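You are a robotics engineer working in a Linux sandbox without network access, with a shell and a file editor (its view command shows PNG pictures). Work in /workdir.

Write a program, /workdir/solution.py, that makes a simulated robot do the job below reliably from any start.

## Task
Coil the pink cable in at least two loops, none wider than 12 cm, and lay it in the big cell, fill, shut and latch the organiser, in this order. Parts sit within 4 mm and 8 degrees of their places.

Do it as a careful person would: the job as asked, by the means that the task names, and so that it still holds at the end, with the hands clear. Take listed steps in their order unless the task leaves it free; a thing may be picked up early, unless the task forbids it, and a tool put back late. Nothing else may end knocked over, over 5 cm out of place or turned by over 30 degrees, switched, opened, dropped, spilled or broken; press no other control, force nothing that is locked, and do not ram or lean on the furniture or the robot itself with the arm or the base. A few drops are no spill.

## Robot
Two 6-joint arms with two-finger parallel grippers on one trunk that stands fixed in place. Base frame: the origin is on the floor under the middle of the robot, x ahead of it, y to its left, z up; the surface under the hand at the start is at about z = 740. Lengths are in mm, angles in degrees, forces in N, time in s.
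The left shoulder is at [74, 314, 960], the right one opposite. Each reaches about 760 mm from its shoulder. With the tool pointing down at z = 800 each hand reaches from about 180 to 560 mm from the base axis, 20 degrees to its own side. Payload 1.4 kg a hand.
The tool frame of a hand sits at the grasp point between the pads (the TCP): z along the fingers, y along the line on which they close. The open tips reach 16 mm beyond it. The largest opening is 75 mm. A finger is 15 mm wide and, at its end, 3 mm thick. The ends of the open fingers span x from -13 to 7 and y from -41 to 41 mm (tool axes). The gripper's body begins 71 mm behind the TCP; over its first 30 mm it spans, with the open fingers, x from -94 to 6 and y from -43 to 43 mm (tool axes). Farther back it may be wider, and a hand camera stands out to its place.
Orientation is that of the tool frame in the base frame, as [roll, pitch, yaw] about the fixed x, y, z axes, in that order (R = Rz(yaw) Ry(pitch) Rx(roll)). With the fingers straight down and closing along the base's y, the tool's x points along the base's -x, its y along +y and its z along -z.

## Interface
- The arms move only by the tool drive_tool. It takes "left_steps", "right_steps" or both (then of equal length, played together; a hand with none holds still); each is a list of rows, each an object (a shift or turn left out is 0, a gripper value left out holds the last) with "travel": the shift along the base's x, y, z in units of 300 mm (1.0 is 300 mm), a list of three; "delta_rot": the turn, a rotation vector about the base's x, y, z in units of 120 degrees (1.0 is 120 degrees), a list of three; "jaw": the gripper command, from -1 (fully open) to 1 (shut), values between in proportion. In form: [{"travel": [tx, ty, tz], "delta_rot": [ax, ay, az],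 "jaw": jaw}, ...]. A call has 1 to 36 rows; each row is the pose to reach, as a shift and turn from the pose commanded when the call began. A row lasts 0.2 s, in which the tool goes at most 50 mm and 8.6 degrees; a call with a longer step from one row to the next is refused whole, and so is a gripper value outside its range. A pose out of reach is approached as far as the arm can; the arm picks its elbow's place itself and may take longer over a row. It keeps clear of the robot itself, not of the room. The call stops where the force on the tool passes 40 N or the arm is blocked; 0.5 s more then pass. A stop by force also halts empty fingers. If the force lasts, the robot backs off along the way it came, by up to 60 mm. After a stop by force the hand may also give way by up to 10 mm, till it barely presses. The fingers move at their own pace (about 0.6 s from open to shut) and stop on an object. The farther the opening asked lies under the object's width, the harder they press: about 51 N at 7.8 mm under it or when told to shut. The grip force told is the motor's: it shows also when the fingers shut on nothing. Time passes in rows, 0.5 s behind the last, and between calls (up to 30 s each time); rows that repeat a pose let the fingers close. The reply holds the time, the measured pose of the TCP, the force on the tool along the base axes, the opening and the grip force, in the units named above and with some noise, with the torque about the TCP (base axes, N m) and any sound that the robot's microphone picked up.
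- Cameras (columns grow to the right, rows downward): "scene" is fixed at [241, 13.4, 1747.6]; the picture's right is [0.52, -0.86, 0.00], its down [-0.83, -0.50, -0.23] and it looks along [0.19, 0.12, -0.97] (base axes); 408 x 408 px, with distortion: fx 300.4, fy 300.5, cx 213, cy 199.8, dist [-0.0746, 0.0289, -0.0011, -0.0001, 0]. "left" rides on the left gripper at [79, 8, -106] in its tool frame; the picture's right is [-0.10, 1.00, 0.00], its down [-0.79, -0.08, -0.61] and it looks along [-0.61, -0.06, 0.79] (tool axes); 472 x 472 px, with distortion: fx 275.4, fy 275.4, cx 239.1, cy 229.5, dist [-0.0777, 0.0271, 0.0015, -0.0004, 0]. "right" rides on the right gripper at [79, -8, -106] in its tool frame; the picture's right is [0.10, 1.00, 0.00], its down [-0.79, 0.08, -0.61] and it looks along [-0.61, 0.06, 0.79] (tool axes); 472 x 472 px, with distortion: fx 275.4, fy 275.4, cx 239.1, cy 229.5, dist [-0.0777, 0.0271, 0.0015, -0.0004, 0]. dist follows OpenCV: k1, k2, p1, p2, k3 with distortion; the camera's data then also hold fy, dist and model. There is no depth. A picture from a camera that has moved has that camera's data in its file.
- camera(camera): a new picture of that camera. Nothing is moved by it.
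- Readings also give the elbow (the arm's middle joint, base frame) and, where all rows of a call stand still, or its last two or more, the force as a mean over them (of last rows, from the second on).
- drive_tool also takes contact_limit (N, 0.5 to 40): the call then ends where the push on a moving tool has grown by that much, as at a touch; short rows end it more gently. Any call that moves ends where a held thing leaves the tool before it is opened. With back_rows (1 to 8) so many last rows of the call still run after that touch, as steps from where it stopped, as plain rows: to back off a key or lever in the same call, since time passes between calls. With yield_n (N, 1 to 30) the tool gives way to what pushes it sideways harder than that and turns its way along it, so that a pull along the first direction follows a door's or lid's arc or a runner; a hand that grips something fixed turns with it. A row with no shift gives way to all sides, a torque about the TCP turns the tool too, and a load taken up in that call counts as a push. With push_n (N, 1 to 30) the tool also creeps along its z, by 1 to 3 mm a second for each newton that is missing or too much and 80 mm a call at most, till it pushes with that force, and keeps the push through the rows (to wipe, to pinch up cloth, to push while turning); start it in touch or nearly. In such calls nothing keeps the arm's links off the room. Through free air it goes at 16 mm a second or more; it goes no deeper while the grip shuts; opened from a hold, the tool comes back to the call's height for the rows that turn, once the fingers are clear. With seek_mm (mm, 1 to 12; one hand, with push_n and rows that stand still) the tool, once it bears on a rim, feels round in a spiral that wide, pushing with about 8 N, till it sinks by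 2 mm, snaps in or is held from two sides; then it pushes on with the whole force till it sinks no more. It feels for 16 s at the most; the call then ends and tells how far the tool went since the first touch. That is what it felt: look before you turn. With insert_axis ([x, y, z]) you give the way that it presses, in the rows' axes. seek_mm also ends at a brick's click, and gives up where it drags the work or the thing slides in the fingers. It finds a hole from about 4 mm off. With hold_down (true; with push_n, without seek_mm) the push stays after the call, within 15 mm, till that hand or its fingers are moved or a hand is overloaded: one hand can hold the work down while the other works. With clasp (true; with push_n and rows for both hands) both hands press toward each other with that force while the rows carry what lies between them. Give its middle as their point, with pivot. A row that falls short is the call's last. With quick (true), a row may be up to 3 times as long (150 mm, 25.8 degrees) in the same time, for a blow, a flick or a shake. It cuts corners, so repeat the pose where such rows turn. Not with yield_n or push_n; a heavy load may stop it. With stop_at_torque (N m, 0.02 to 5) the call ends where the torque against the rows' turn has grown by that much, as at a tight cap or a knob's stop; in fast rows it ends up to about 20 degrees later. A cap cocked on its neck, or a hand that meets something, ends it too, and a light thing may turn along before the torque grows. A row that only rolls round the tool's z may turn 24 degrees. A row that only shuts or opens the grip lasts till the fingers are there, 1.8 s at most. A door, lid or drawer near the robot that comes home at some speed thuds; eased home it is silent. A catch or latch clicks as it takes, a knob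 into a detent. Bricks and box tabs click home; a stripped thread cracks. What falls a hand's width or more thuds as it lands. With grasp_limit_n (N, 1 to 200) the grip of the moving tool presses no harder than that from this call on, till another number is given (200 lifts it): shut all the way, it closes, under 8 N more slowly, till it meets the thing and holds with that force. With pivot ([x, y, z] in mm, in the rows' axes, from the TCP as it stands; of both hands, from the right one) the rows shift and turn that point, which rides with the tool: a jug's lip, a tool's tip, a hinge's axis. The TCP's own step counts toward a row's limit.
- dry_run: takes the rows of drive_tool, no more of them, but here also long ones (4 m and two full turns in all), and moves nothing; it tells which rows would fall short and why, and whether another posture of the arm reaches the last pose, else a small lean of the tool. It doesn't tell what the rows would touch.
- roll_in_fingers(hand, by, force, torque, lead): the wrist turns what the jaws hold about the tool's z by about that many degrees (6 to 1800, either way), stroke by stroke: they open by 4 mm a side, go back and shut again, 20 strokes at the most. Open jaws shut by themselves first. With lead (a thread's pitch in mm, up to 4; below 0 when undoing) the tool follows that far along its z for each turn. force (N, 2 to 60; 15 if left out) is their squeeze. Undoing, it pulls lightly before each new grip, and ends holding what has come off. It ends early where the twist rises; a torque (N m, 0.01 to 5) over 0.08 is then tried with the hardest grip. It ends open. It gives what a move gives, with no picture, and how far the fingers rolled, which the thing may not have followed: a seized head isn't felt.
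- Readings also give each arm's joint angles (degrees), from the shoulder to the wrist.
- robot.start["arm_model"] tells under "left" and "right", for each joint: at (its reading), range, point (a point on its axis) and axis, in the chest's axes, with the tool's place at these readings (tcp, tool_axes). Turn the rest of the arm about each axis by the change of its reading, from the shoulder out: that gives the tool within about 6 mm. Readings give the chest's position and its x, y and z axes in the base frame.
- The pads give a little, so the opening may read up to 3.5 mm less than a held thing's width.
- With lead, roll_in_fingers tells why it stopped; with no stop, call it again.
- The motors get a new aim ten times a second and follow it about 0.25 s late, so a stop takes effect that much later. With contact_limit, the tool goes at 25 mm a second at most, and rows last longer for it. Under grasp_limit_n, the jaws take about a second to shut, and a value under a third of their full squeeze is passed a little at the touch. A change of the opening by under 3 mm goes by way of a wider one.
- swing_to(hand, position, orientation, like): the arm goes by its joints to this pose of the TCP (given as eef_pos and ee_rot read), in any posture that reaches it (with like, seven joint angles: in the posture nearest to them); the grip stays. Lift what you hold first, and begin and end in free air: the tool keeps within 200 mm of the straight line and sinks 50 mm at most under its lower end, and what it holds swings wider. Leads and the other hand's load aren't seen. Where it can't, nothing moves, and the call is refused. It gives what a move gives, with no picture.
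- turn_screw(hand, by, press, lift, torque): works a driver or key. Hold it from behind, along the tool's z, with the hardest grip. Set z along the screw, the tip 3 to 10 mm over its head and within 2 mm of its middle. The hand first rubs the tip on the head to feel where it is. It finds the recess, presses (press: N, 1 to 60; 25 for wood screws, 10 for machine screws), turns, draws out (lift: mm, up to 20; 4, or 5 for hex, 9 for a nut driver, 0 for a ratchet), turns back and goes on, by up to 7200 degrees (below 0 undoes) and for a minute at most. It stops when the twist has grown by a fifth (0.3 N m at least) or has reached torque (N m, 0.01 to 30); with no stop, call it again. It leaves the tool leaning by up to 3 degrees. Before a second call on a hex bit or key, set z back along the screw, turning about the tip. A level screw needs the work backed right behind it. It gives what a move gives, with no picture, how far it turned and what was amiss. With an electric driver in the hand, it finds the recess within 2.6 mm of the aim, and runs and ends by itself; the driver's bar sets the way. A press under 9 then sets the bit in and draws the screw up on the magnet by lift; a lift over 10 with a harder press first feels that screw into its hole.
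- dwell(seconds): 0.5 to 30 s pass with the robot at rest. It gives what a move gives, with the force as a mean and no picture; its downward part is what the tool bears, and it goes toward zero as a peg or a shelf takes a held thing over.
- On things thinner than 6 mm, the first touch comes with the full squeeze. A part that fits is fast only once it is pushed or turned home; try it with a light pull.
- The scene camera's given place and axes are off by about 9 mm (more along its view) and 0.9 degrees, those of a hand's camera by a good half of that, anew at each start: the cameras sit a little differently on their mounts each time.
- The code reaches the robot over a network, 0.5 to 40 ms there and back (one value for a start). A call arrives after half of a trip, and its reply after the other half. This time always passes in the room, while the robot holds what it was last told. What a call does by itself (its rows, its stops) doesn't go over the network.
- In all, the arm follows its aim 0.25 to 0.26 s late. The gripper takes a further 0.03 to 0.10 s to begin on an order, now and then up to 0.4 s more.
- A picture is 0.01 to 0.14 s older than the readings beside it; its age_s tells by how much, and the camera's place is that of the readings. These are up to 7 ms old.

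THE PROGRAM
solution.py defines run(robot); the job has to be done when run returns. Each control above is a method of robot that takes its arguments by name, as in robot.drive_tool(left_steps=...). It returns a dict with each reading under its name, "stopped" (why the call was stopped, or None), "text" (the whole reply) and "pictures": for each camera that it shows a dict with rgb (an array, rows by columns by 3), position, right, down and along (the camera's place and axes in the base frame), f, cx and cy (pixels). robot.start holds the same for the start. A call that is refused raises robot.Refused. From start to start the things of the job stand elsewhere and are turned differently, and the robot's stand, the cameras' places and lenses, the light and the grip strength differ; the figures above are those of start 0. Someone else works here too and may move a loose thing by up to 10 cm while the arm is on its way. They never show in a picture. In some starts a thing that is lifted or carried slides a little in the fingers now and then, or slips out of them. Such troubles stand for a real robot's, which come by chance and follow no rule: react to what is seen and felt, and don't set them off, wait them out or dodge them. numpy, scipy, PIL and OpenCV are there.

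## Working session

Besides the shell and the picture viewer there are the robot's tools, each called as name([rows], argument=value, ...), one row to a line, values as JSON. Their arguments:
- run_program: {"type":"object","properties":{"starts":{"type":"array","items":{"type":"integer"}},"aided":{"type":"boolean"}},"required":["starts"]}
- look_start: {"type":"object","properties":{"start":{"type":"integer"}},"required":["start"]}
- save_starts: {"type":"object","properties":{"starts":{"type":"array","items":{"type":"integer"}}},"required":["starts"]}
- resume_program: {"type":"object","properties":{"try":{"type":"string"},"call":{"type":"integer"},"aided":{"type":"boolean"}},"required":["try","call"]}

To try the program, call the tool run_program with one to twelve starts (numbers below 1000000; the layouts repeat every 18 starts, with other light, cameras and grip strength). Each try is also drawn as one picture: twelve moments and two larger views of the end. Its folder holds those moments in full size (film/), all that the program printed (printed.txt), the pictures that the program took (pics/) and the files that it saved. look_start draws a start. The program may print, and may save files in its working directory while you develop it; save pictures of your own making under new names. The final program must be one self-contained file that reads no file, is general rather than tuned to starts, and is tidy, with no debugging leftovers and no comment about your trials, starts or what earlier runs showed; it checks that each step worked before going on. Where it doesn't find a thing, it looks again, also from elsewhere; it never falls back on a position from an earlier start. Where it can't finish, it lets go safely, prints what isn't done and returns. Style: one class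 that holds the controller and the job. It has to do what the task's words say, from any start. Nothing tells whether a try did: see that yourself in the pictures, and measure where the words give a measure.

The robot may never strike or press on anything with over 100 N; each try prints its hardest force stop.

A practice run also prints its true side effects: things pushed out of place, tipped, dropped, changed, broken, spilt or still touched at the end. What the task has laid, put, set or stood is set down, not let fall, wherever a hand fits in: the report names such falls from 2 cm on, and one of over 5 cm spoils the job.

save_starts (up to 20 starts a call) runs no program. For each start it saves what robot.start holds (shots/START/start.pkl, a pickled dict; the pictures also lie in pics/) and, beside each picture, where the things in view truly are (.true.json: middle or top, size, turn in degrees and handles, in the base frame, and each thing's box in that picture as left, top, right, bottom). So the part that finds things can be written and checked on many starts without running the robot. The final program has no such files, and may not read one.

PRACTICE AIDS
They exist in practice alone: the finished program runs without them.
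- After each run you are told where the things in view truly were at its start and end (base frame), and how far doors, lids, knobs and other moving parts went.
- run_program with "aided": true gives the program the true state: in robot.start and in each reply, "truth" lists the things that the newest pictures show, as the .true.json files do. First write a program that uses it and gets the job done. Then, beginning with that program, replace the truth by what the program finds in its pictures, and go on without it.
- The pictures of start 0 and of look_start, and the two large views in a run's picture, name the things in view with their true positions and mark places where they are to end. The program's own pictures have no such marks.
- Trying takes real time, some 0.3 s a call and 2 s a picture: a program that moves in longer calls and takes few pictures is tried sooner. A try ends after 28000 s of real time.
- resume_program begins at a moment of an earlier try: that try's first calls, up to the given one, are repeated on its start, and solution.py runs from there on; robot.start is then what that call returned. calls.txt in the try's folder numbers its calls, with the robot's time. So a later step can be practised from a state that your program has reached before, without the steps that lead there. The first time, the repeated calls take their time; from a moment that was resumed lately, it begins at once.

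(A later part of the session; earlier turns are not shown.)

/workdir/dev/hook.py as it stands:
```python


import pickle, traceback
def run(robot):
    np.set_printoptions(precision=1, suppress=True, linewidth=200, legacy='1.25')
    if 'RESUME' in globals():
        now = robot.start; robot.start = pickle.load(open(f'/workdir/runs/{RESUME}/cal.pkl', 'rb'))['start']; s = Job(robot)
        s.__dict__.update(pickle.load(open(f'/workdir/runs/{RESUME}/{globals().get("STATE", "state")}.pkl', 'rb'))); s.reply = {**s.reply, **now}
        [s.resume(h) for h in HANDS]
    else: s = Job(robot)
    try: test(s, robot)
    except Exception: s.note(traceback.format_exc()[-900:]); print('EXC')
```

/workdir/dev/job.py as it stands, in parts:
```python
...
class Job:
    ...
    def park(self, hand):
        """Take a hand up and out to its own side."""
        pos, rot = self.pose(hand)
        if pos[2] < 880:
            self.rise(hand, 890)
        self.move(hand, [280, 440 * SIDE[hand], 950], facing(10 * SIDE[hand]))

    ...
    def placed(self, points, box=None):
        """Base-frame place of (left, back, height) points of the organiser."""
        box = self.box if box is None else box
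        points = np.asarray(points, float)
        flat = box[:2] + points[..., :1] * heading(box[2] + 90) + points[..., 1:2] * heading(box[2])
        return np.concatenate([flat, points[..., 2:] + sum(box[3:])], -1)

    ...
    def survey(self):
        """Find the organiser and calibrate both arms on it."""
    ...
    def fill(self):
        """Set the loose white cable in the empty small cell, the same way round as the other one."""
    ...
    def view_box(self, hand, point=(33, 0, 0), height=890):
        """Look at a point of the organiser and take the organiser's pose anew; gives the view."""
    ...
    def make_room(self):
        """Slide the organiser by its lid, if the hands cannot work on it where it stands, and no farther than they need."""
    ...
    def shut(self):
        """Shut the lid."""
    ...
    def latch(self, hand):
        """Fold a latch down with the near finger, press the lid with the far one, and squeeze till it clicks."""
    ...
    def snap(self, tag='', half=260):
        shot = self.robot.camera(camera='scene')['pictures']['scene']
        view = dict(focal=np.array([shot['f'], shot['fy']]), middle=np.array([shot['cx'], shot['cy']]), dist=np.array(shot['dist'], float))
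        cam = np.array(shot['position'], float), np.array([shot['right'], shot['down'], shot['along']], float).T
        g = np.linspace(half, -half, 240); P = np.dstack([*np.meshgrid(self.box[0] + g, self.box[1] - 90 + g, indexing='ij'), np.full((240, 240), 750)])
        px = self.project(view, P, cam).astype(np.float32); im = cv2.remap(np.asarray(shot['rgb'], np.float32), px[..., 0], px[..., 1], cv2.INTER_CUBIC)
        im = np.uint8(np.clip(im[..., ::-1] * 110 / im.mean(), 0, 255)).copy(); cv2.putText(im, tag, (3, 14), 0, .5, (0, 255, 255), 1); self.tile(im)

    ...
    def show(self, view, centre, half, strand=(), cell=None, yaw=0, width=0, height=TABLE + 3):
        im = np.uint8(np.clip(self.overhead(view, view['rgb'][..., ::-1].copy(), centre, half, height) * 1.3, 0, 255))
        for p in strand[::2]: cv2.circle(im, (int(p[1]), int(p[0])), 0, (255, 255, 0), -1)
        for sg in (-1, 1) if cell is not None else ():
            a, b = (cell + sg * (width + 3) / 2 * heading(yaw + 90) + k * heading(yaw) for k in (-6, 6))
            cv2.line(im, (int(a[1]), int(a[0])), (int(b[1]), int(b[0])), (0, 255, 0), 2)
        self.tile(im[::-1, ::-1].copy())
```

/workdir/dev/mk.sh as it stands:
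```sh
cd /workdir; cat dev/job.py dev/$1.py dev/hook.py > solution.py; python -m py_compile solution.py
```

```bash
cd /workdir && sed -n 420,850p dev/job.py
```

```text
    def edges(self, view, box, lines, reach):
        """Points on the organiser's lines, each with the nearest bright ridge in the view and the normal there."""
        counts = (np.linalg.norm(lines[:, 1] - lines[:, 0], axis=1) / 4).astype(int)
        points = np.vstack([np.linspace(a, b, n) for (a, b), n in zip(lines, counts)])
        ahead = points + np.repeat((lines[:, 1] - lines[:, 0]) / counts[:, None], counts, 0)
        pixels = self.project(view, self.placed(points, box))
        along = self.project(view, self.placed(ahead, box)) - pixels
        along /= np.linalg.norm(along, axis=1)[:, None] + 1e-9
        normal = np.c_[-along[:, 1], along[:, 0]]
        offsets = np.arange(-reach - 3, reach + 3.1, 0.5)
        across = pixels[:, None] + offsets[:, None] * normal[:, None]
        profile = np.mean([ndi.map_coordinates(view['bright'], (across + k * along[:, None]).T[::-1], order=1,
                                               cval=np.nan).T for k in (-2, 0, 2)], 0)
        flanks = profile[:, :-12], profile[:, 12:]
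        ridge = np.nan_to_num(profile[:, 6:-6] - 0.6 * np.maximum(*flanks) - 0.4 * np.minimum(*flanks))
        offsets = offsets[6:-6]
        peak = (ridge * np.exp(-0.5 * (offsets / reach) ** 2)).argmax(1)
        inner = np.clip(peak, 1, len(offsets) - 2)
        before, top, after = (ridge[np.arange(len(ridge)), inner + k] for k in (-1, 0, 1))
        offset = offsets[inner] + np.clip(0.25 * (before - after) / np.minimum(before - 2 * top + after, -1e-6), -.5, .5)
        good = (top > 0.04) & (peak == inner)
        return points[good], (pixels + offset[:, None] * normal)[good], normal[good]

    def edge_terms(self, view, box, found):
        """Distances of found edges from the model's, and their slopes for the arm's errors and the box's pose."""
        points, pixels, normal = found
        hand, (pos, rot) = view['hand'], self.camera(view)
        world = self.placed(points, box)
        now = self.project(view, world, (pos, rot))
        slope = np.stack([((self.project(view, world + 0.1 * e, (pos, rot)) - now) * normal).sum(1) / 0.1
                          for e in np.eye(3)], 1)
        _, tool, pivots, axes = self.chain(hand, view['angles'] + self.error[hand][:6])

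        def about(pivot, axis):
            return np.radians((np.cross(axis, world - pivot) * slope).sum(1))
        arm = np.c_[np.transpose([-about(p, a) for p, a in zip(pivots, axes)]), -slope @ tool,
                    np.transpose([-about(pos, a) for a in tool.T])]
        return ((pixels - now) * normal).sum(1), arm, np.c_[slope[:, :2], about(np.r_[box[:2], 0], [0, 0, 1])]

    def fingertips(self, views):
        """Pixels of the two open fingertips, which stand dark in all the views of one hand."""
        grey = np.percentile([view['rgb'].mean(2) / np.median(view['rgb'][:200]) for view in views], 75, 0)
        found = []
        for x, y in np.round(self.tip_pixels(views[0])).astype(int):
            patch = ndi.gaussian_filter(grey[y - 40:y + 60, x - 45:x + 45], 0.7)
            level = 0.55 * np.percentile(patch[-25:], 25) + 0.45 * np.percentile(patch[:25], 15)
            labels = ndi.label(ndi.binary_opening(patch < level, np.ones((2, 2))))[0]
            rows, cols = np.nonzero(labels == np.bincount(labels[-1], minlength=2)[1:].argmax() + 1)
            found.append([cols[rows < rows.min() + 3].mean() + x - 45, rows.min() + y - 40.5])
        return np.array(found)

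    def tip_pixels(self, view):
        """Where the open fingertips should show in a view."""
        pos, rot = self.corrected(view['hand'], view['angles'], *view['tool'])
        return self.project(view, pos + np.array([[6, -39, 15.5], [6, 39, 15.5]]) @ rot.T)

    def tip_terms(self, view, found):
        """Distances of the found fingertips from the model's, and their slopes for the camera's mount."""
        error, now, slopes = self.error[view['hand']], self.tip_pixels(view), []
        for k in range(6, 12):
            error[k] += 0.01
            slopes.append((self.tip_pixels(view) - now).ravel() / 0.01)
            error[k] -= 0.01
        return (found - now).ravel(), np.transpose(slopes)

    def calibrate(self, views):
        """Fit both arms' joint offsets and camera mounts, and the organiser's pose, to its lines in the views."""
        self.box = np.median([view['box'][:3] for view in views], 0)
        prior = np.r_[np.tile([2.0] * 5 + [3.0] + [3.5] * 3 + [0.5] * 3, 2), 100, 100, 100] ** -2.0
        own = [[view for view in views if view['hand'] == hand] for hand in HANDS]
        tips = [self.fingertips(some) for some in own]
        for first, (count, reach) in enumerate(((RIM_LINES, 6), (RIM_LINES, 8), (RIM_LINES, 5), (None, 5), (None, 3.5),
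                                                (None, 2.5), (None, 2.5))):
            found = [self.edges(view, self.box if first else view['box'], LINES[:count], reach) for view in views]
            for scale in (4, 1, 0.4) if first else (100, 10, 3, 1):
                normal = np.diag(prior)
                pull = -prior * np.r_[self.error['left'], self.error['right'], 0, 0, 0]
                for view, edges in zip(views, found):
                    miss, arm, box = self.edge_terms(view, self.box, edges)
                    jac = np.zeros((len(miss), 27))
                    jac[:, 12 * HANDS.index(view['hand']):][:, :12], jac[:, 24:] = arm, box
                    weighted = jac.T * 0.25 / (1 + (miss / (scale * reach / 2)) ** 2)
                    normal, pull = normal + weighted @ jac, pull + weighted @ miss
                    view['fit'] = int((np.abs(miss) < 1).sum())
                for k, (some, seen) in enumerate(zip(own, tips)):
                    (miss, jac), mount = self.tip_terms(some[0], seen), slice(12 * k + 6, 12 * k + 12)
                    if abs(miss[1] - miss[3]) < 5 and abs(miss[0] - miss[2]) < 18:
                        normal[mount, mount] += 10 * jac.T @ jac
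                        pull[mount] += 10 * jac.T @ miss
                step = np.linalg.solve(normal, pull)
                self.error = {hand: self.error[hand] + step[12 * k:12 * k + 12] for k, hand in enumerate(HANDS)}
                self.box = self.box + step[24:]

    def register(self, views, box):
        """Match the organiser in each view and calibrate; again from the result while some views do not fit."""
        for attempt in range(3):
            for view in views:
                view['score'], view['box'] = self.spot_box(view, box[:2], 60, box[2] + np.arange(-14, 15, 2.0),
                                                           np.arange(-32, 33, 8.0))
            good = [view for view in views if view['score'] > 14]
            if any(sum(view['hand'] == hand for view in good) < 3 for hand in HANDS):
                raise self.Failed('the organiser was not found')
            self.calibrate(good)
            box = self.box
            if min(view['fit'] for view in good) > 200:
                break

    def relocate(self, view, radius=100, swing=24):
        """Take the organiser's pose anew from one view; False if that does not show it."""
        score, box = self.spot_box(view, self.box[:2], radius, self.box[2] + np.arange(-swing, swing + 1, 2.0))
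        if score < 10:
            return self.note('no box', score)
        box = box[:3]
        for count, reach in ((RIM_LINES, 6), (BODY_LINES, 4), (BODY_LINES, 2.5)):
            found = self.edges(view, box, LINES[:count], reach)
            for scale in (4, 1, 0.4):
                miss, _, jac = self.edge_terms(view, box, found)
                weighted = jac.T / (1 + (miss / (scale * reach / 2)) ** 2)
                box = box + np.linalg.solve(weighted @ jac + 0.1 * np.eye(3), weighted @ miss)
        self.note('relocate', round(score), np.sum(np.abs(miss) < 1), box - self.box)
        if np.sum(np.abs(miss) < 1) < 50:
            return False
        self.box = box
        return True

    def survey(self):
        """Find the organiser and calibrate both arms on it."""
        for hand in sorted(HANDS, key=lambda h: -SIDE[h] * self.pose(h)[0][1]):
            self.park(hand)
        views, box = [], None
        for hand in HANDS:
            side = SIDE[hand]
            for point in ((340, 70), (340, -60), (340, 200), (450, 50)) if box is None else ():
                view = self.look(hand, point, lean=10, height=960)
                score, found = self.spot_box(view) if view else (0, None)
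                if score > 20:
                    box = found
                    break
            if box is None:
                self.park(hand)
                continue
            middle = self.placed([30, 25, TABLE], box)
            for swing, lean, roll, height in ((70, 0, 0, 930), (45, 20, 0, 940), (20, 0, 18, 890), (0, 0, 0, 870),
                                              (-10, 25, 0, 900), (-45, 0, -12, 910), (-70, 0, 0, 930)):
                view = self.look(hand, middle, yaw=self.radial(hand, middle) + side * swing, lean=lean,
                                 roll=side * roll, height=height)
                if view:
                    views.append(view)
            self.park(hand)
        self.register(views, box)
        self.target = {hand: self.chain(hand, self.aims[hand] + self.error[hand][:6])[:2] for hand in HANDS}
        self.note('box', self.box, [(round(view['score']), view.get('fit')) for view in views], *self.error.values())
        return views

    # ---------------------------------------------------------------- the pink cable

    def pink_map(self, view, centre, half, height=TABLE + 3):
        """How pink the table is round a place, one cell a millimetre; not a number where the view misses it."""
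        return self.overhead(view, view['pink'], np.asarray(centre, float), half, height, fill=np.nan)

    def plugs(self, view, centre, half):
        """The pink plugs in a view, widest first, as (middle of the body, heading that it points to, width)."""
        top = self.pink_map(view, centre, half, TABLE + 5)
        mask = np.nan_to_num(top) > max(0.3, 0.55 * np.percentile(top[top > 0.3], 90) if np.any(top > 0.3) else 1)
        depth = ndi.distance_transform_edt(mask)
        labels, count = ndi.label(ndi.gaussian_filter(depth, 1.0) > 3.7)
        cells, found = np.argwhere(mask), []
        for label in range(1, count + 1):
            core = np.argwhere(labels == label)
            middle = np.average(core, 0, depth[labels == label] ** 2)
            offsets = cells - middle
            reach = np.linalg.norm(offsets, axis=1)
            rays = middle + np.arange(9, 23)[:, None, None] * heading(np.arange(0, 360, 6.0)).T
            filled = ndi.uniform_filter1d(ndi.map_coordinates(mask * 1.0, rays.T, order=1).mean(1), 3, mode='wrap')
            course = 6.0 * np.argmax(filled - 0.6 * np.roll(filled, 30))
            neck = offsets[(reach > 15) & (reach < 21) & (offsets @ heading(course) > 0.87 * reach)]
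            width = 2 * depth[labels == label].max() - 1
            unseen = np.isnan(top[tuple(slice(max(int(c) - 18, 0), int(c) + 19) for c in middle)]).any()
            if len(neck) > 3 and not unseen and 8.5 < width < 24:
                found.append((np.asarray(centre)[:2] + middle - half, bearing(-neck.mean(0)), width))
        return sorted(found, key=lambda plug: -plug[2])

    def find_plug(self, hand, places, wanted):
        """Look at one place after another till a plug is seen that passes a test."""
        for place in places:
            view = self.look(hand, place, yaw=0.6 * self.radial(hand, place), lean=10, height=950)
            for plug in self.plugs(view, place, 220) if view else ():
                if wanted(plug):
                    return plug
        return None

    def cable_map(self, views):
        """Pink map of the right half of the table from several views, and the plugs that they show."""
        top, plugs = 0.0, []
        for place, view in views:
            top = np.fmax(top, self.pink_map(view, MAP_CENTRE, MAP_HALF, self.draped))
            plugs += [plug + (np.linalg.norm(plug[0] - place),) for plug in self.plugs(view, place, 200)]
        kept = []
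        for plug in sorted(plugs, key=lambda plug: plug[3]):
            if all(np.linalg.norm(plug[0] - other[0]) > 18 for other in kept):
                kept.append(plug[:3])
        return top, sorted(kept, key=lambda plug: -plug[2])

    @staticmethod
    def trace(top, cell, course, length):
        """Cells, 4 mm apart, of the pinkest smooth line that leaves a cell of a map, and how pink each is."""
        score = ndi.gaussian_filter(np.clip(np.nan_to_num(top), 0, 0.7), 1.0)
        swings = np.arange(-21, 22, 3.5)
        cells, courses, totals, steps = np.array([cell], float), np.array([course], float), np.zeros(1), []
        for _ in range(int(length / 4)):
            courses = (courses[:, None] + swings).ravel()
            cells = np.repeat(cells, len(swings), 0) + 4 * heading(courses).T
            pink = ndi.map_coordinates(score, cells.T, order=1)
            totals = (totals[:, None] - 0.0005 * swings ** 2).ravel() + pink
            order = np.argsort(-totals)
            bins = np.round(np.c_[cells / 3, courses / 12][order]).astype(int) @ [1 << 24, 1 << 12, 1]
            keep = order[np.sort(np.unique(bins, return_index=True)[1])[:300]]
            cells, courses, totals = cells[keep], courses[keep], totals[keep]
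            steps.append((cells, pink[keep], keep // len(swings)))
        best, line = 0, []
        for cells, pink, parents in steps[::-1]:
            line.append([*cells[best], pink[best]])
            best = parents[best]
        return np.array(line)[::-1, :2], np.array(line)[::-1, 2]

    def cable(self):
        """The cable as it lies, as points 4 mm apart that run anticlockwise from plug to plug, or None."""
        near, far = max(self.box[0] - 50, 250), min(self.box[0] + 160, 540)
        views, origin = [], MAP_CENTRE - MAP_HALF
        for places in ([(near, -30), (far, -60), (far, -290), (near, -270)], [(near, -470), (far, -470)]):
            for x, y in places:
                place = np.array([x, self.box[1] + y])
                view = self.look('right', place, yaw=0.6 * self.radial('right', place), lean=5, height=950)
                views += [(place, view)] if view else []
            top, plugs = self.cable_map(views)
            for point, pointing, width in plugs:
                cells, pink = self.trace(top, point - 12 * heading(pointing) - origin, pointing + 180, CABLE)
                line = cells + origin
                lost = np.sum((pink < 0.25) & (line[:, 0] > 205))
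                ends = [other for other in plugs if other[0] is not point and np.linalg.norm(other[0] - line[-1]) < 45]
                self.note('cable', np.round(point), round(pointing), round(width), lost, len(ends))
                if lost < 12 and (ends or len(views) > 4):
                    line = line[::1 if cv2.contourArea(np.float32(line), True) > 0 else -1]
                    self.plot(top, line - origin)
                    return line
        self.plot(top, np.zeros((0, 2)))
        return None

    def local(self, points):
        """How far places lie behind and to the left of the middle of the big cell."""
        return tuple((np.asarray(points)[..., :2] - self.box[:2]) @ heading(self.box[2] + k) for k in (0, 90))

    def off_box(self, points):
        """How far places lie outside the open organiser, seen from above."""
        back, left = self.local(points)
        return np.hypot(np.maximum(np.abs(back - 68) - 138, 0), np.maximum(np.abs(left - 33.5) - 102, 0))

    def in_cell(self, points):
        """How far places lie inside the walls of the big cell."""
        back, left = self.local(points)
        return np.minimum(61 - np.abs(back), 65 - np.abs(left))

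    def draped(self, points):
        """The likely height of cable that lies over these places."""
        return np.interp(self.off_box(points), (10, 110), (RIM + 3, TABLE + 3))

    def relief(self, points):
        """Height of the table and the open organiser under these places, its walls taken thick."""
        back, left = self.local(points)
        lid = RIM - 0.146 * (back - HINGE)
        return np.select([self.in_cell(points) > 4, (np.abs(back) < 70) & (np.abs(left - 33.5) < 107),
                          (np.abs(back - 130) < 55) & (np.abs(left - 33.5) < 94), self.off_box(points) < 6],
                         [TABLE + 2, RIM, lid - 6, lid], TABLE)

    def clears_box(self, pos, rot, width):
        """Whether the fingers, open this wide, keep off the organiser."""
        edge = np.vstack([np.linspace([x0, side * (width / 2 + 3), TIP], [x1, side * (width / 2 + 14), -71], 12)
                          for x0, x1 in ((-9, -94), (7, 7)) for side in (-1, 1)])
        points = pos + edge @ rot.T
        return np.all(points[:, 2] > np.where(self.relief(points) > TABLE + 2, self.relief(points) - 3, 0))

    def strand_grip(self, hand, line, indices, leans, flips=(0,), asides=(0, -15, 15)):
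        """The first of these points of the cable that a hand can pinch cleanly, with its heading, the yaw and the lean."""
        for k in indices:
            others = np.delete(line, slice(max(k - 9, 0), k + 10), 0)
            if np.linalg.norm(others - line[k], axis=1).min() < 22 or self.relief(line[k]) == RIM:
                continue
            surface = RIM - 8 if self.in_cell(line[k]) > 0 else self.relief(line[k])
            course = bearing(line[k - 3] - line[k + 3])
            for aside, lean, flip in product(asides, leans, flips):
                rot = facing(course + flip + aside, lean)
                pos = self.resting(hand, line[k], rot, 28, surface)
                if self.clears_box(pos, rot, 28) and all(self.reachable(hand, pos + shift, rot, 6) for shift in ([-8, 0, -8], [0, 0, 50])):
                    return k, course, course + flip + aside, lean
        return None

    def locate_strand(self, point, course):
        """Place in space of the strand near a point, from a view on either side of it, or None."""
        for hand, aside, side in product(HANDS, (0, 35, -35), (0, 12, -12)):
            hows = [dict(yaw=self.radial(hand, point) + aside, height=885, tilt=turn(np.r_[heading(course), 0], side + tilt))
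                    for tilt in (-15, 15)]
            if all(self.aim(hand, point, **how) for how in hows):
                break
        views = [self.look(hand, point, **how) for how in hows]
        if hand == 'right':
            self.park(hand)
        if None in views:
            return None
        best = (0.0, None)
        for height, swing in product(np.arange(TABLE + 3, 815, 2.5), np.arange(-20, 21, 4.0)):
            first, second = (self.overhead(view, view['pink'], point, (14, 22), height, course + swing).clip(0, 0.8)
                             for view in views)
            match = ndi.uniform_filter1d(np.minimum(first, second).mean(0), 3) - 0.003 * np.abs(np.arange(-22, 23))
            if match.max() > best[0]:
                best = match.max(), np.r_[point + (match.argmax() - 22) * heading(course + swing + 90), height]
        self.note('strand', hand, point, round(course), round(best[0], 2), best[1])
        return best[1] if best[0] > 0.3 else None

    def pinch_strand(self, hand, point, course, yaw, lean):
        """Pinch the bare cable, on the table or where it spans the organiser; False if it is not found there."""
        rot = facing(yaw, lean)
        point = np.r_[point, TABLE + 2] if self.off_box(point) > 110 else self.locate_strand(point, course)
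        if point is None:
            return False
        floor = float(self.relief(point))
        pos = self.resting(hand, point, rot, 28, max(point[2] - 8, floor))
        if not self.approach(hand, pos, rot, jaw=28):
            return False
        if point[2] < floor + 9:
            self.pinch(hand, point, rot, 28, floor)
            return True
        self.move(hand, pos + [0, 0, 25], rot, step=25)
        lag = np.clip(self.pose(hand)[0] - self.target[hand][0], -8, 8)
        self.move(hand, pos - lag, step=15, hold=1)
        return self.move(hand, jaw=0, hold=3)

    def approach(self, hand, pos, rot, **options):
        """Go to a place above a pose, clear of all that lies on the table."""
        for up in (100, 80, 65, 50):
            if self.reachable(hand, pos + [0, 0, up], rot, 1):
                break
        return self.move(hand, pos + [0, 0, up], rot, **options)

    def bow(self, along):
        """Place and heading on the curve that the cable should lie in, this far from the cell toward the wide plug."""
        steps = np.linspace(0, along, 40)
        courses = np.clip(45 - np.degrees(steps / 105), -90, 100)
        return self.box[:2] + heading(courses).mean(1) * along, courses[-1]

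    def take_middle(self):
        """Draw the cable across the big cell and get its middle into the left fingers; gives their lean."""
        wanted = int(MIDDLE / 4)
        near = sorted(range(wanted - 70, wanted + 45), key=lambda k: abs(k - wanted))
        missed = False
        for attempt in range(8):
            line = self.cable()
            if line is None:
                continue
            self.park('right')
            grip = final = self.strand_grip('left', line, [k for k in near[:9] if self.off_box(line[k]) < 60], (-12,))
            grip = grip or self.strand_grip('left', line, near, (0, -12, 12, 24), (0, 180))
            self.note('left grip', grip and (4 * (grip[0] - wanted), line[grip[0]] - self.box[:2], np.round(grip[1:])))
            if grip is None or missed:
                pointing, missed = bearing(line[0] - line[2]), False
                self.fetch((line[0] + 12 * heading(pointing), pointing, 16))
                continue
            k, course, yaw, lean = grip
            missed = not self.pinch_strand('left', line[k], course, yaw, lean)
            if not missed:
                if final:
                    return lean
                spot, new = self.bow(4 * (wanted - k))
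                turned = self.radial('left', line[k]) + wrap(yaw - self.radial('left', line[k]))
                self.sweep('left', [(*line[k], 810, turned), (*(spot + 25 * heading(new + 45)), 830, turned + wrap(new - course)),
                                    (*spot, RIM + 14, turned + wrap(new - course))], lean)
                self.let_go('left')
            self.park('left')
        return None

    def fetch(self, plug):
        """Draw the cable toward the organiser by its wide plug, and lay that down again on the right."""
        grip = self.grip_plug(plug, 0)
        if grip:
            yaw, lean, _ = grip
            cell, spot = self.box[:2], self.parking()
            self.sweep('right', [(*self.tip('right')[:2], 830, yaw), (*(cell + [20, -60]), 930, 50), (*(cell + [50, 150]), 980, 60),
                                 (*(cell + [120, 100]), 930, 10), (spot[0] + 15, cell[1] - 20, 870, -60),
                                 (*spot, 790, -90), (*spot, TABLE + 7, -90)], lean)
            self.let_go('right')

    def parking(self):
        """Where the wide plug lies out of the way."""
        return np.array([min(self.box[0] + 180, 525), self.box[1] - 200])

    def sweep(self, hand, waypoints, pitch=0.0, wish=(0.0, 0.0), **options):
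        """Carry the fingertips through (x, y, z, yaw), leaning as needed and turning as far as the wrist goes."""
        waypoints = np.array(waypoints, float)
        dense = [waypoints[0]]
        for a, b in zip(waypoints, waypoints[1:]):
            count = int(max(np.linalg.norm((b - a)[:3]) / 80, abs(b[3] - a[3]) / 24)) + 1
            dense += list(np.linspace(a, b, count + 1)[1:])
        goals, lean, leans = [], np.array(wish, float), []
        for *point, yaw in dense[::-1]:
            radial = self.radial(hand, point)
            for room, choices in ((132, 5), (126, 5), (120, 5), (114, 30), (108, 90), (96, 130)):
                turned = np.clip(yaw, radial - room, radial + room)
                found = self.posture(hand, np.array(point), turned, pitch, 0.7 * lean + 0.3 * np.array(wish), choices)
                if found:
                    *goal, lean = found
                    goals.append(goal)
                    leans.append((round(turned), *lean))
                    break
            else:
                leans.append((round(yaw), 'none'))
        self.note('sweep', [l for l in leans[::-1] if l[1] == 'none' or np.hypot(*l[1:]) > 42], leans[-1], leans[0])
        self.yaw = leans[0][0]
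        return bool(goals) and self.drive(hand, *goals[::-1], **options)

    def posture(self, hand, point, yaw, pitch, wish, choices=60):
        """The pose with the fingertips at a point whose lean is nearest to a wished one, with that lean."""
        for lean in LEANS[np.argsort(np.linalg.norm(LEANS - wish, axis=1))][:choices]:
            rot = spin([-lean[1], lean[0], 0]) @ facing(yaw, pitch)
            if self.reachable(hand, point - rot @ PAD, rot):
                return point - rot @ PAD, rot, lean
        return None

    def settle(self, hand):
        """Make up for the joints' give, so that the hand truly stands where it was sent."""
        pos, rot = self.target[hand]
        self.move(hand, pos + np.clip(pos - self.pose(hand)[0], -12, 12), step=20)
```

```bash
cd /workdir && sed -n 850,1296p dev/job.py
```

```text
        self.move(hand, pos + np.clip(pos - self.pose(hand)[0], -12, 12), step=20)

    def anchor(self, pitch, yaw, radius=None, height=None, roll=42.0):
        radius, height = radius or ANCHOR[0], height or ANCHOR[1]
        """Hold the middle of the cable over the side of the big cell, with the left hand leaning out of the way."""
        options = product((0, 6, 12, 20, 30), (0, 8, 16), (0, -8, -16, 8, -26))
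        for back, less, more in sorted(options, key=lambda option: 1.5 * option[0] + option[1] + abs(option[2]) / 2):
            course = yaw - back * np.sign(yaw - 10)
            rot = turn(np.r_[heading(course), 0], less - roll) @ facing(course, pitch + more)
            pos = np.r_[self.box[:2] + radius * heading(course + 90), TABLE + height] - rot @ PAD
            if self.reachable('left', pos - [8, 0, 0], rot):
                (back or less or more) and self.note('anchor', course, roll - less, more, pitch)
                self.move('left', pos, rot, step=25)
                return self.settle('left')
        raise self.Failed('the left hand cannot hold the cable over the big cell')

    def plug_stance(self, point, pointing, sense):
        """Yaw and lean of the right hand on a plug: turned as far against the sense as it goes, else along the plug."""
        radial = self.radial('right', point)
        first = radial - sense * 150 + sense * ((sense * (pointing - radial) + 150) % 180) if sense else pointing
        options = product((0, 180) if sense else (0,), (0, 7, 14, 20), (0, 12, -12, 24, -24, 36, 46))
        for flip, aside, lean in sorted(options, key=lambda option: option[0] + 2 * option[1] + abs(option[2])):
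            yaw = first + sense * flip - aside * np.sign(first - radial)
            rot = facing(yaw, lean)
            pos = self.resting('right', point, rot, 36, TABLE)
            front = (pos + np.array([[-130, 0, -130], CAMERA]) @ rot.T)[:, 0].max()
            if front < max(570, point[0] + 45) and self.clears_box(pos, rot, 36) and all(
                    self.reachable('right', pos + [0, 0, up], rot) for up in (-8, 50)):
                return yaw, lean, first + sense * flip
        return None

    def grip_plug(self, plug, sense):
        """Grip a plug with the right hand, after a closer look; gives the hand's yaw and lean and the plug's heading."""
        point, _, width = plug
        view = self.look('right', point, yaw=0.6 * self.radial('right', point), height=880)
        if view: self.show(view, np.array(point), 120)
        near = [seen for seen in (self.plugs(view, point, 110) if view else []) if abs(seen[2] - width) < 3.5]
        point, pointing, _ = min(near or [plug], key=lambda seen: np.linalg.norm(seen[0] - point))
        stance = self.plug_stance(point, pointing, sense)
        if stance is None:
            return self.note('no stance', point, pointing)
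        yaw, lean, along = stance
        self.approach('right', self.resting('right', point, facing(yaw, lean), 36, TABLE), facing(yaw, lean))
        held = 8 < self.pinch('right', point, facing(yaw, lean), 36) < 18
        self.note('grip', np.round(point - self.box[:2]), round(pointing), 'yaw', round(yaw), lean, self.opening('right'))
        if not held:
            self.grip('right', 36)
            self.rise('right', 850)
            return None
        return yaw, lean, pointing + yaw - along

    def let_go(self, hand):
        self.grip(hand, self.opening(hand) + 12, hold=1)
        pos, rot = self.target[hand]
        self.move(hand, pos - 70 * rot[:, 2] if rot[2, 2] < -0.8 else pos + [0, 0, 70], step=25)

    def park_plug(self, places):
        """Lay the wide plug out of the way of the small one."""
        for attempt in range(3):
            plug = self.find_plug('right', places, lambda plug: plug[2] > 14)
            grip = plug and self.grip_plug(plug, 0)
            if grip:
                spot = self.parking()
                self.sweep('right', [(*self.tip('right')[:2], 800, grip[0]), (*spot, 800, -85), (*spot, TABLE + 7, -85)], grip[1])
                return self.let_go('right')

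    def lobe(self, sense, pointing, pitch):
        """Turn one plug round, stroke by stroke, and lay its half of the cable in the big cell as a loop."""
        before, during, spot, path = LOBES[sense]
        places = [self.box[:2] + p for p in ([100, -250], [0, -330], [150, -130], [150, -400])]
        course, path = during + 90 + 90 * sense, np.array(path, float)
        path[:, :2] = path[:, :2] @ turn('z', during)[:2, :2].T
        self.anchor(pitch, *before)
        for stroke in range(5):
            plug = self.find_plug('right', places, lambda plug: (plug[2] > 14) == (sense < 0))
            grip = plug and self.grip_plug(plug, sense)
            if not grip:
                continue
            yaw, lean, seen = grip
            pointing += wrap(seen - pointing + sense * 60) - sense * 60
            start = (*self.tip('right')[:2], 800, yaw)
            can = sense * (pointing + self.radial('right', self.box) + sense * 114 - yaw - course)
            self.note('stroke', sense, 'pointing', round(pointing), 'can', round(can))
            if can > 400:
                way = [(*(self.box[:2] + w[:2]), TABLE + w[2], yaw + sense * max(0, sense * (course - pointing) + w[3]))
                       for w in path]
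                self.sweep('right', [start, way[0]], lean, (0, -15))
                self.anchor(pitch, during)
                self.sweep('right', way, lean, (0, -15))
                self.anchor(pitch, during, 46, 22)
                self.note('laid', round(sense * (pointing + self.yaw - yaw - course)))
                self.let_go('right')
                return True
            at = np.array([max(self.box[0] + spot[0], 310), self.box[1] + spot[1]])
            while self.off_box(at) < 60:
                at[1] -= 5
            goal = self.radial('right', at) + sense * 114
            self.sweep('right', [start, (*(at + [10, -30]), 830, (yaw + goal) / 2), (*at, 800, goal), (*at, TABLE + 6, goal)], lean)
            pointing += self.yaw - yaw
            self.note('turned to', round(pointing), at - self.box[:2])
            self.let_go('right')
            places = [at, at + [60, -100], at + [-50, -100]] + places
        return False

    # ---------------------------------------------------------------- the white cable

    def bundle_match(self, view, pose, camera, part):
        """How well the white cable's pattern at a pose (x, y, heading of its back, lift) correlates with a view."""
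        pixels = self.project(view, self.placed(BUNDLE[part], pose), camera)
        seen = ndi.map_coordinates(view['bright'], pixels.T[::-1], order=1)
        return np.corrcoef(np.exp(seen), BUNDLE_SHADE[part])[0, 1] if seen.min() > 0 else 0.0

    def fit_bundle(self, view, pose, steps=(3, 3, 8, 0), part=slice(None)):
        """Score and pose of the best match of the white cable near a pose."""
        camera, pose = self.camera(view), np.array(pose, float)
        best = self.bundle_match(view, pose, camera, part)
        for scale in (1, 1, 1, 0.5, 0.5, 0.5, 0.25, 0.25, 0.12, 0.12, 0.06):
            for step, sign in product(np.diag(steps)[np.nonzero(steps)], (scale, -scale)):
                score = self.bundle_match(view, pose + sign * step, camera, part)
                if score > best:
                    best, pose = score, pose + sign * step
        return best, pose

    def spot_bundle(self, view, centre, half):
        """Score and pose of the loose white cable in a view, searched this far round a place."""
        centre = np.asarray(centre, float)[:2]
        top = self.overhead(view, np.exp(view['bright']), centre, half + 30, 755.0, cell=2.0)
        places = centre + 2.0 * np.stack(np.mgrid[:len(top) - 30, :len(top) - 30], -1) - 2 * (half // 2)
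        back, left = self.local(places)
        weight = np.where(self.off_box(places) > 0, 1, 0.8) * (ndi.minimum_filter(top, 25)[15:-15, 15:-15] > 0)
        weight[np.hypot(back + SMALL_CELL[1], left - SMALL_CELL[0]) < 25] = 0       # the cable that is packed already
        pattern = np.full((65, 65), 0.3, np.float32)
        pattern[tuple(np.int32(BUNDLE[:, 1::-1] + 32).T)] = BUNDLE_SHADE
        best = (0.0, np.r_[centre, 0, 0])
        for yaw in range(0, 360, 12):
            turned = ndi.rotate(ndi.gaussian_filter(pattern, 1.0), yaw, reshape=False, order=1, cval=0.3)[2:-2:2, 2:-2:2]
            score = cv2.matchTemplate(top, turned, cv2.TM_CCOEFF_NORMED) * weight
            if score.max() > best[0]:
                best = score.max(), np.r_[places.reshape(-1, 2)[score.argmax()], yaw, 0]
        score, pose = self.fit_bundle(view, best[1])
        return score - 0.1 * (self.off_box(pose) == 0 and self.local(pose)[0] > HINGE), pose

    def find_bundle(self, last):
        """Pose of the loose white cable from a close view, looking first where it was last; or None."""
        places = [self.box[:2] + place for place in ([50, 270], [160, 230], [0, 350], [150, 360], [0, 150], [100, 0])]
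        for place in last + places:
            view = self.look('left', place[:2], yaw=0.6 * self.radial('left', place), lean=5, height=930)
            score, pose = self.spot_bundle(view, place, 230) if view else (0, None)
            for aside in (0, 40) if score > 0.4 else ():
                radial = self.radial('left', pose)
                view = self.look('left', pose[:2] + 20 * heading(radial), yaw=radial + aside, height=845)
                score, found = self.spot_bundle(view, pose, 110) if view else (0, None)
                self.note('bundle', round(score, 2), found)
                if score > 0.5:
                    return found
        return None

    def bundle_grip(self, pose, flip, lean, roll=0.0):
        """Pose of the left hand on the wide plug of the white cable."""
        rot, point = facing(pose[2] - 90 + flip, lean, roll), self.placed(WHITE_PLUG, pose)
        return self.resting('left', point, rot, 14, point[2]), rot

    def can_grip(self, pose, *stance):
        pos, rot = self.bundle_grip(pose, *stance)
        return all(self.reachable('left', pos + [0, 0, up], rot) for up in (-5, 60))

    def bundle_place(self):
        return np.r_[self.placed(SMALL_CELL)[:2], self.box[2], 2.0]

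    def bundle_plan(self, pose):
        """A stance to pick the white cable up in, and where it goes: into its cell, or first to a handier place."""
        stances = [(flip, lean) for lean in (8, 0, 18, -10, 28) for flip in (0, 180)]
        for stance in stances:
            if self.can_grip(pose, *stance) and self.can_grip(self.bundle_place(), *stance):
                return (*stance, 0), self.bundle_place()
        spot = np.array([330.0, self.placed([215, 0, 0])[1]])
        for roll, stance, aside in product((0, 10, -10, 20, -20, 30, -30), stances, (0, 30, -30, 60, -60, 85, -85)):
            handy = np.r_[spot, self.radial('left', spot) + 90 + aside, 0]
            if self.can_grip(pose, *stance, roll) and self.can_grip(handy, *stance) and self.can_grip(handy, 0, 8):
                return (*stance, roll), handy
        raise self.Failed('the white cable is out of reach')

    def held_bundle(self, view, flip, lean):
        """Pose of the white cable in the fingers, from the part of it that they leave in sight."""
        pos, rot = self.pose('left')
        pose = np.r_[0, 0, bearing(rot[:2, 1]) + flip, 0]
        pose += np.insert(pos - self.bundle_grip(pose, flip, lean)[0], 2, 0)
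        part = self.project(view, self.placed(BUNDLE, pose))[:, 1] < self.project(view, pos + rot @ [9, 0, TIP])[1]
        score, seen = self.fit_bundle(view, pose, (2, 2, 0, 0), part)
        along = np.clip((seen - pose)[:2] @ heading(pose[2] + 90), -7, 7) * (score > 0.45)
        self.note('held', round(score, 2), seen - pose, along)
        return pose + np.r_[along * heading(pose[2] + 90), 0, 0]

    def carry_bundle(self, pose, stance, goal):
        """Pick the white cable up and set it down, over the organiser by sight; False if it is missed or lost."""
        flip, lean, _ = stance
        pos, rot = self.bundle_grip(pose, *stance)
        width = 24 if self.off_box(pose) == 0 else 30
        self.approach('left', pos, rot, jaw=width)
        held = 11 < self.pinch('left', self.placed(WHITE_PLUG, pose), rot, width, WHITE_PLUG[2] + pose[3], learn=False) < 17
        self.note('white', np.round(stance), self.opening('left'), np.round(goal))
        if held:
            self.rise('left', 835)
            pos, rot = self.bundle_grip(goal, flip, lean)
            self.move('left', pos + [0, 0, 65], rot, step=35)
            self.move('left', pos + [0, 0, 36], step=15, hold=1)
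            for look in range(3 * (self.off_box(goal) == 0)):
                view = self.picture('left')
                self.relocate(view, 24, 6)
                miss = (self.bundle_place() - self.held_bundle(view, flip, lean))[:3]
                self.note('miss', miss[:2], round(wrap(miss[2]), 1))
                self.move('left', self.target['left'][0] + [*miss[:2], -2], turn('z', wrap(miss[2])) @ self.target['left'][1], step=8, hold=1)
                if np.linalg.norm(miss[:2]) < 1.5:
                    break
            held = self.opening('left') > 11
            if held:
                self.move('left', self.target['left'][0] - [0, 0, self.pose('left')[0][2] - pos[2] + 3], step=5, hold=1)
                self.note('down', self.pose('left')[0] - pos)
        self.grip('left', 23, hold=1)
        self.move('left', self.target['left'][0] + [0, 0, 70], step=20)
        return held

    def packed_bundle(self):
        """Pose of the white cable in its cell, with whether it sits right; None if it is not there."""
        view = self.view_box('left', SMALL_CELL, 855)
        score, pose = self.fit_bundle(view, self.spot_bundle(view, self.bundle_place(), 30)[1], (1, 1, 3, 3))
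        miss = self.bundle_place() - pose
        self.note('packed', round(score, 2), miss[:2], round(wrap(miss[2]), 1), round(miss[3], 1)); self.show(view, self.placed(SMALL_CELL)[:2], 60, height=760)
        if score < 0.5:
            return None, False
        return pose, np.linalg.norm(miss[:2]) < 4 and abs(wrap(miss[2])) < 5.5

    def fill(self):
        """Set the loose white cable in the empty small cell, the same way round as the other one."""
        self.park('right')
        pose, last = None, []
        for attempt in range(7):
            pose = self.find_bundle(last) if pose is None else pose
            if pose is None:
                continue
            stance, goal = self.bundle_plan(pose)
            carried, last, pose = self.carry_bundle(pose, stance, goal), [pose], None
            if carried:
                last = [goal]
            if self.off_box(goal) == 0:
                pose, right = self.packed_bundle()
                if right:
                    return
        raise self.Failed('the white cable does not sit in its cell')

    # ---------------------------------------------------------------- the lid and the latches

    def view_box(self, hand, point=(33, 0, 0), height=890):
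        """Look at a point of the organiser and take the organiser's pose anew; gives the view."""
        for aside, more in ((0, 0), (30, 0), (-30, 40), (0, 80)):
            place = self.placed(point)[:2]
            view = self.look(hand, place, yaw=self.radial(hand, place) + SIDE[hand] * aside, height=height + more)
            if view and self.relocate(view):
                return view
        raise self.Failed('the organiser was not found again')

    def wall_grip(self, radius, lean, angle=LID_OPEN, box=None):
        """Pose of the left hand as it pinches the lid's left wall, with the lid at this angle."""
        box = self.box if box is None else box
        rot = facing(box[2], lean + LID_OPEN - angle)
        return self.placed([133.3, *lid_point(radius, 1, angle)], box) - rot @ PAD, rot

    def wall_stance(self, angles, boxes):
        """Radius and lean with which the left hand can hold the lid at these angles and places, or None."""
        for lean, radius in product((5, 15, 25, -8), (90, 70, 105)):
            if all(self.reachable('left', *self.wall_grip(radius, lean, angle, box), 6) for angle, box in product(angles, boxes)):
                return radius, lean
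        return None

    def take_lid(self, radius, lean):
        """Pinch the left wall of the open lid; False if the fingers do not find it."""
        pos, rot = self.wall_grip(radius, lean)
        self.approach('left', pos, rot, jaw=24)
        if 0.4 < self.pinch('left', pos + rot @ PAD, rot, 24, lid_point(radius, 6)[1], learn=False) < 4:
            return True
        self.note('no wall', self.opening('left'))
        self.let_go('left')
        return False

    def prop(self, hand, angles, depths, outside):
        """Poses in which the shut fingers, coming from their side, touch the lid's edge on its outside or inside."""
        sideways = np.r_[heading(self.box[2] + 90), 0]
        for roll, lean in sorted(product((50, 40, 60), (0, 12, -12, 24, -24, 36, -36)), key=lambda pair: abs(pair[0] - 50) + abs(pair[1])):
            rot, poses = facing(self.box[2], lean, -SIDE[hand] * roll), []
            for angle, depth in zip(angles, depths):
                normal = np.r_[heading(self.box[2]) * np.sin(np.radians(angle)), np.cos(np.radians(angle))] * (1 if outside else -1)
                edge = self.placed([33.3 + SIDE[hand] * 100, *lid_point(100, 8 * outside, angle)])
                section = np.array([[x, y, 0] for x in (7, -9 - depth) for y in (-5, 5)]) @ rot.T
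                section -= np.outer(section @ sideways, rot[:, 2]) / (rot[:, 2] @ sideways)
                poses.append((edge + (depth - TIP) * rot[:, 2] - (section @ normal).min() * normal, rot))
            if all(self.reachable(hand, *pose) for pose in poses):
                return poses
        return None

    def lid_plan(self):
        """How the left hand raises the lid, the right one pushes it over and the left one lowers it."""
        return (self.wall_stance((LID_OPEN, 160, 132), [self.box]), self.prop('right', (148, 134, 118, 103, 88, 76, 66), [30] * 7, True),
                self.prop('left', (62, 48, 35, 24, 15), (30, 30, 26, 18, 10), False))

    def latch_pose(self, hand, back, height):
        """Pose with the near fingertip at a point before a latch, and the far one over the lid."""
        rot = turn(np.r_[heading(self.box[2] + 90), 0], -14.5) @ facing(self.box[2] - 90 * SIDE[hand])
        return self.placed([LATCHES[hand], back, height]) - TIP * rot[:, 2] + SIDE[hand] * 36 * rot[:, 1], rot

    def handy(self, box):
        """Whether the hands could fill, shut and latch the organiser if it stood there."""
        now, self.box = self.box, box
        good = (all(self.reachable(hand, *self.latch_pose(hand, -80, height)) for hand, height in product(HANDS, (750, 790)))
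                and self.can_grip(self.bundle_place() - [8, 0, 0, 0], 0, 8) and None not in self.lid_plan())
        self.box = now
        return good

    def make_room(self):
        """Slide the organiser by its lid, if the hands cannot work on it where it stands, and no farther than they need."""
        for attempt in range(3):
            middle = self.placed([33, 0, 0])[:2]
            for shift, swing in sorted(product(range(-40, 81, 8), range(-30, 31, 5)), key=lambda pair: np.hypot(pair[0], 1.8 * pair[1])):
                goal = np.r_[middle + [shift, 0] - 33 * heading(self.box[2] + swing + 90), self.box[2] + swing]
                if abs(goal[2]) <= abs(self.box[2]) + 5 and self.handy(goal):
                    break
            else:
                raise self.Failed('the organiser stands out of reach')
            self.note('room', shift, swing)
            if shift == swing == 0:
                return
            goal += (goal - self.box) * 0.1
            stance = self.wall_stance([LID_OPEN], [self.box, goal])
            if stance and self.take_lid(*stance):
                self.drive('left', *[self.wall_grip(*stance, 185, box) for box in np.linspace(self.box, goal, 3)], step=10, angle=3)
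                self.move('left', *self.wall_grip(*stance, box=goal), hold=1)
                self.let_go('left')
                self.box = goal
            self.view_box('left')
            self.park('left')

    def lid_angle(self, view):
        """The angle at which the lid's lines fit a view best."""
        def support(angle):
            found = self.edges(view, self.box, lid_lines(angle)[[1, 4, 5, 6, 7]], 2.5)
            return np.sum(np.abs(self.edge_terms(view, self.box, found)[0]) < 1.2)
        angles = [0, 3, 6, 10, 15, 22, *range(72, 110, 3), 182, 185, LID_OPEN]
        self.note('lid', [(angle, support(angle)) for angle in sorted(angles, key=support)[-3:]])
        return max(angles, key=support)

    def swing_lid(self, upright):
        """Raise the lid with the left hand, push it over with the right one, and ease it down with the left."""
        stance, push, catch = self.lid_plan()
        if stance is None or push is None:
            raise self.Failed('the lid is out of reach')
        right = np.r_[heading(self.box[2] - 90), 0]
        if not upright:
            if not self.take_lid(*stance):
                return
            self.drive('left', *[self.wall_grip(*stance, angle) for angle in np.linspace(180, 132, 6)], step=15, angle=5)
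        self.move('right', push[0][0] + 80 * right + [0, 0, 60], push[0][1], jaw=0)
        self.drive('right', (push[0][0] + 50 * right, push[0][1]), *push[:2], step=15)
        if not upright:
            self.grip('left', 24, hold=1)
            pos, rot = self.target['left']
            self.move('left', pos - 25 * rot[:, 2], step=10)
            self.move('left', pos - 50 * rot[:, 2] - 70 * right + [0, 0, 30], jaw=0)
        if catch:
            self.move('left', catch[0][0] - 60 * right, catch[0][1], jaw=0)
            self.move('left', *catch[0], step=20)
        self.drive('right', *push[2:], step=12); self.spy('pushed')
        self.move('right', push[-1][0] + 70 * right + [0, 0, 50])
        if catch:
            self.drive('left', *catch[1:], step=12); self.spy('low')
            self.move('left', catch[-1][0] - 35 * right + [0, 0, 2], step=8); self.spy('out')
        self.park('right')

    def shut(self):
        """Shut the lid."""
        for attempt in range(4):
            self.rise('left', 900)
            view = self.view_box('left', height=930); self.views.append(view)
            angle = self.lid_angle(view)
            if angle < 30:
                return
            if angle > 150:
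                self.make_room()
            self.swing_lid(angle < 150)
        raise self.Failed('the lid is not shut')

    def latch(self, hand):
        """Fold a latch down with the near finger, press the lid with the far one, and squeeze till it clicks."""
        self.park(OTHER[hand])
        for press in (9, 13, 16):
            self.views.append(self.view_box(hand))
            self.move(hand, *self.latch_pose(hand, -73, 830), jaw=72)
            self.move(hand, *self.latch_pose(hand, -73, 787), step=15)
            lag = np.clip(self.pose(hand)[0] - self.target[hand][0], -8, 8)
            self.move(hand, self.latch_pose(hand, -72, 760)[0] - lag, step=5, hold=1)
            clicks = self.clicks; self.spy('down')
            self.move(hand, self.latch_pose(hand, -72, 758 - press)[0] - lag, step=5)
            self.note('pressed', self.pose(hand)[0] - self.latch_pose(hand, -72, 758)[0])
            for width in (64, 57, 50):
                self.grip(hand, width, hold=1)
                if self.clicks > clicks:
                    break
            self.spy(width)
            self.move(hand, self.target[hand][0] + [0, 0, press + 4], step=5)
            self.move(hand, self.target[hand][0] + [0, 0, 60], step=20, jaw=75)
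            if self.clicks > clicks:
                return
        raise self.Failed(f'the {hand} latch did not click')

    def plot(self, top, cells):
        im = cv2.cvtColor(np.uint8(np.clip(np.nan_to_num(top, nan=.3), 0, 1) * 255), cv2.COLOR_GRAY2BGR)
        for k, c in enumerate(cells[::4]): cv2.circle(im, (int(c[1]), int(c[0])), 9 if k == 26 else 2, (0, 0, 255), -1)
        for a, b in LINES[[0, 1, 2, 3, 4, 10, 11, 12, 13]]: cv2.line(im, *(tuple(np.int32(self.placed(p)[:2] - MAP_CENTRE + MAP_HALF)[::-1].tolist()) for p in (a, b)), (0, 160, 0), 2)
        c = int(np.clip(self.box[1] - 120 - MAP_CENTRE[1] + MAP_HALF[1], 310, 610)); im = np.vstack([im, np.zeros((59, im.shape[1], 3), np.uint8)])[:, c - 310:c + 310]
        self.tile(im[::-1, ::-1].copy())

    def snap(self, tag='', half=260):
        shot = self.robot.camera(camera='scene')['pictures']['scene']
        view = dict(focal=np.array([shot['f'], shot['fy']]), middle=np.array([shot['cx'], shot['cy']]), dist=np.array(shot['dist'], float))
        cam = np.array(shot['position'], float), np.array([shot['right'], shot['down'], shot['along']], float).T
        g = np.linspace(half, -half, 240); P = np.dstack([*np.meshgrid(self.box[0] + g, self.box[1] - 90 + g, indexing='ij'), np.full((240, 240), 750)])
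        px = self.project(view, P, cam).astype(np.float32); im = cv2.remap(np.asarray(shot['rgb'], np.float32), px[..., 0], px[..., 1], cv2.INTER_CUBIC)
        im = np.uint8(np.clip(im[..., ::-1] * 110 / im.mean(), 0, 255)).copy(); cv2.putText(im, tag, (3, 14), 0, .5, (0, 255, 255), 1); self.tile(im)

    def spy(self, tag):
        truth = self.robot.camera(camera='scene').get('truth')
        self.note('spy', tag, *[t.get('now') if 'now' in t else (*np.int32(t['centre'][:2]), int(t['yaw'])) for t in sorted(truth or [], key=lambda t: t['name']) if 'organiser' in t['name'] and t.get('now') != 88])

    def raw(self, hand, box=(90, 390)):
        v = self.picture(hand); a, b = box; im = cv2.resize(np.uint8(np.clip(v['rgb'][a - 40:b - 40, a:b, ::-1] * 1.4, 0, 255)), (240, 240), interpolation=cv2.INTER_AREA)
        self.tile(im)

    def tile(self, im):
        self.tiles = getattr(self, 'tiles', []) + [cv2.resize(im, (160, 160), interpolation=cv2.INTER_AREA)]
        tiles = self.tiles + [np.zeros_like(self.tiles[0])] * (-len(self.tiles) % 12)
        cv2.imwrite('tiles.png', np.vstack([np.hstack(tiles[k:k + 12]) for k in range(0, len(tiles), 12)]))

    def show(self, view, centre, half, strand=(), cell=None, yaw=0, width=0, height=TABLE + 3):
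        im = np.uint8(np.clip(self.overhead(view, view['rgb'][..., ::-1].copy(), centre, half, height) * 1.3, 0, 255))
        for p in strand[::2]: cv2.circle(im, (int(p[1]), int(p[0])), 0, (255, 255, 0), -1)
        for sg in (-1, 1) if cell is not None else ():
            a, b = (cell + sg * (width + 3) / 2 * heading(yaw + 90) + k * heading(yaw) for k in (-6, 6))
            cv2.line(im, (int(a[1]), int(a[0])), (int(b[1]), int(b[0])), (0, 255, 0), 2)
        self.tile(im[::-1, ::-1].copy())
```

```bash
cd /workdir && cat > dev/t_w.py <<'EOF'

def test(s, robot):
    s.views = []
    views = s.survey()
    start = {k: v for k, v in robot.start.items() if k != 'pictures'}
    pickle.dump(dict(views=views, error=s.error, box=s.box, start=start), open('cal.pkl', 'wb'))
    try:
        s.make_room(); s.snap('room')
        pickle.dump(dict(error=s.error, box=s.box, level=s.level), open('state.pkl', 'wb'))
        s.fill(); s.snap('fill')
        s.shut(); s.snap('shut')
        s.latch('left'); s.latch('right')
        s.park('right'); s.views.append(s.view_box('left')); s.show(s.views[-1], s.placed([33, 0, 0])[:2], 130, height=770); s.park('left')
    finally:
        pickle.dump(dict(views=s.views, error=s.error, box=s.box, start=start), open('late.pkl', 'wb'))
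EOF
sh dev/mk.sh t_w
```

```text
(no output)
```

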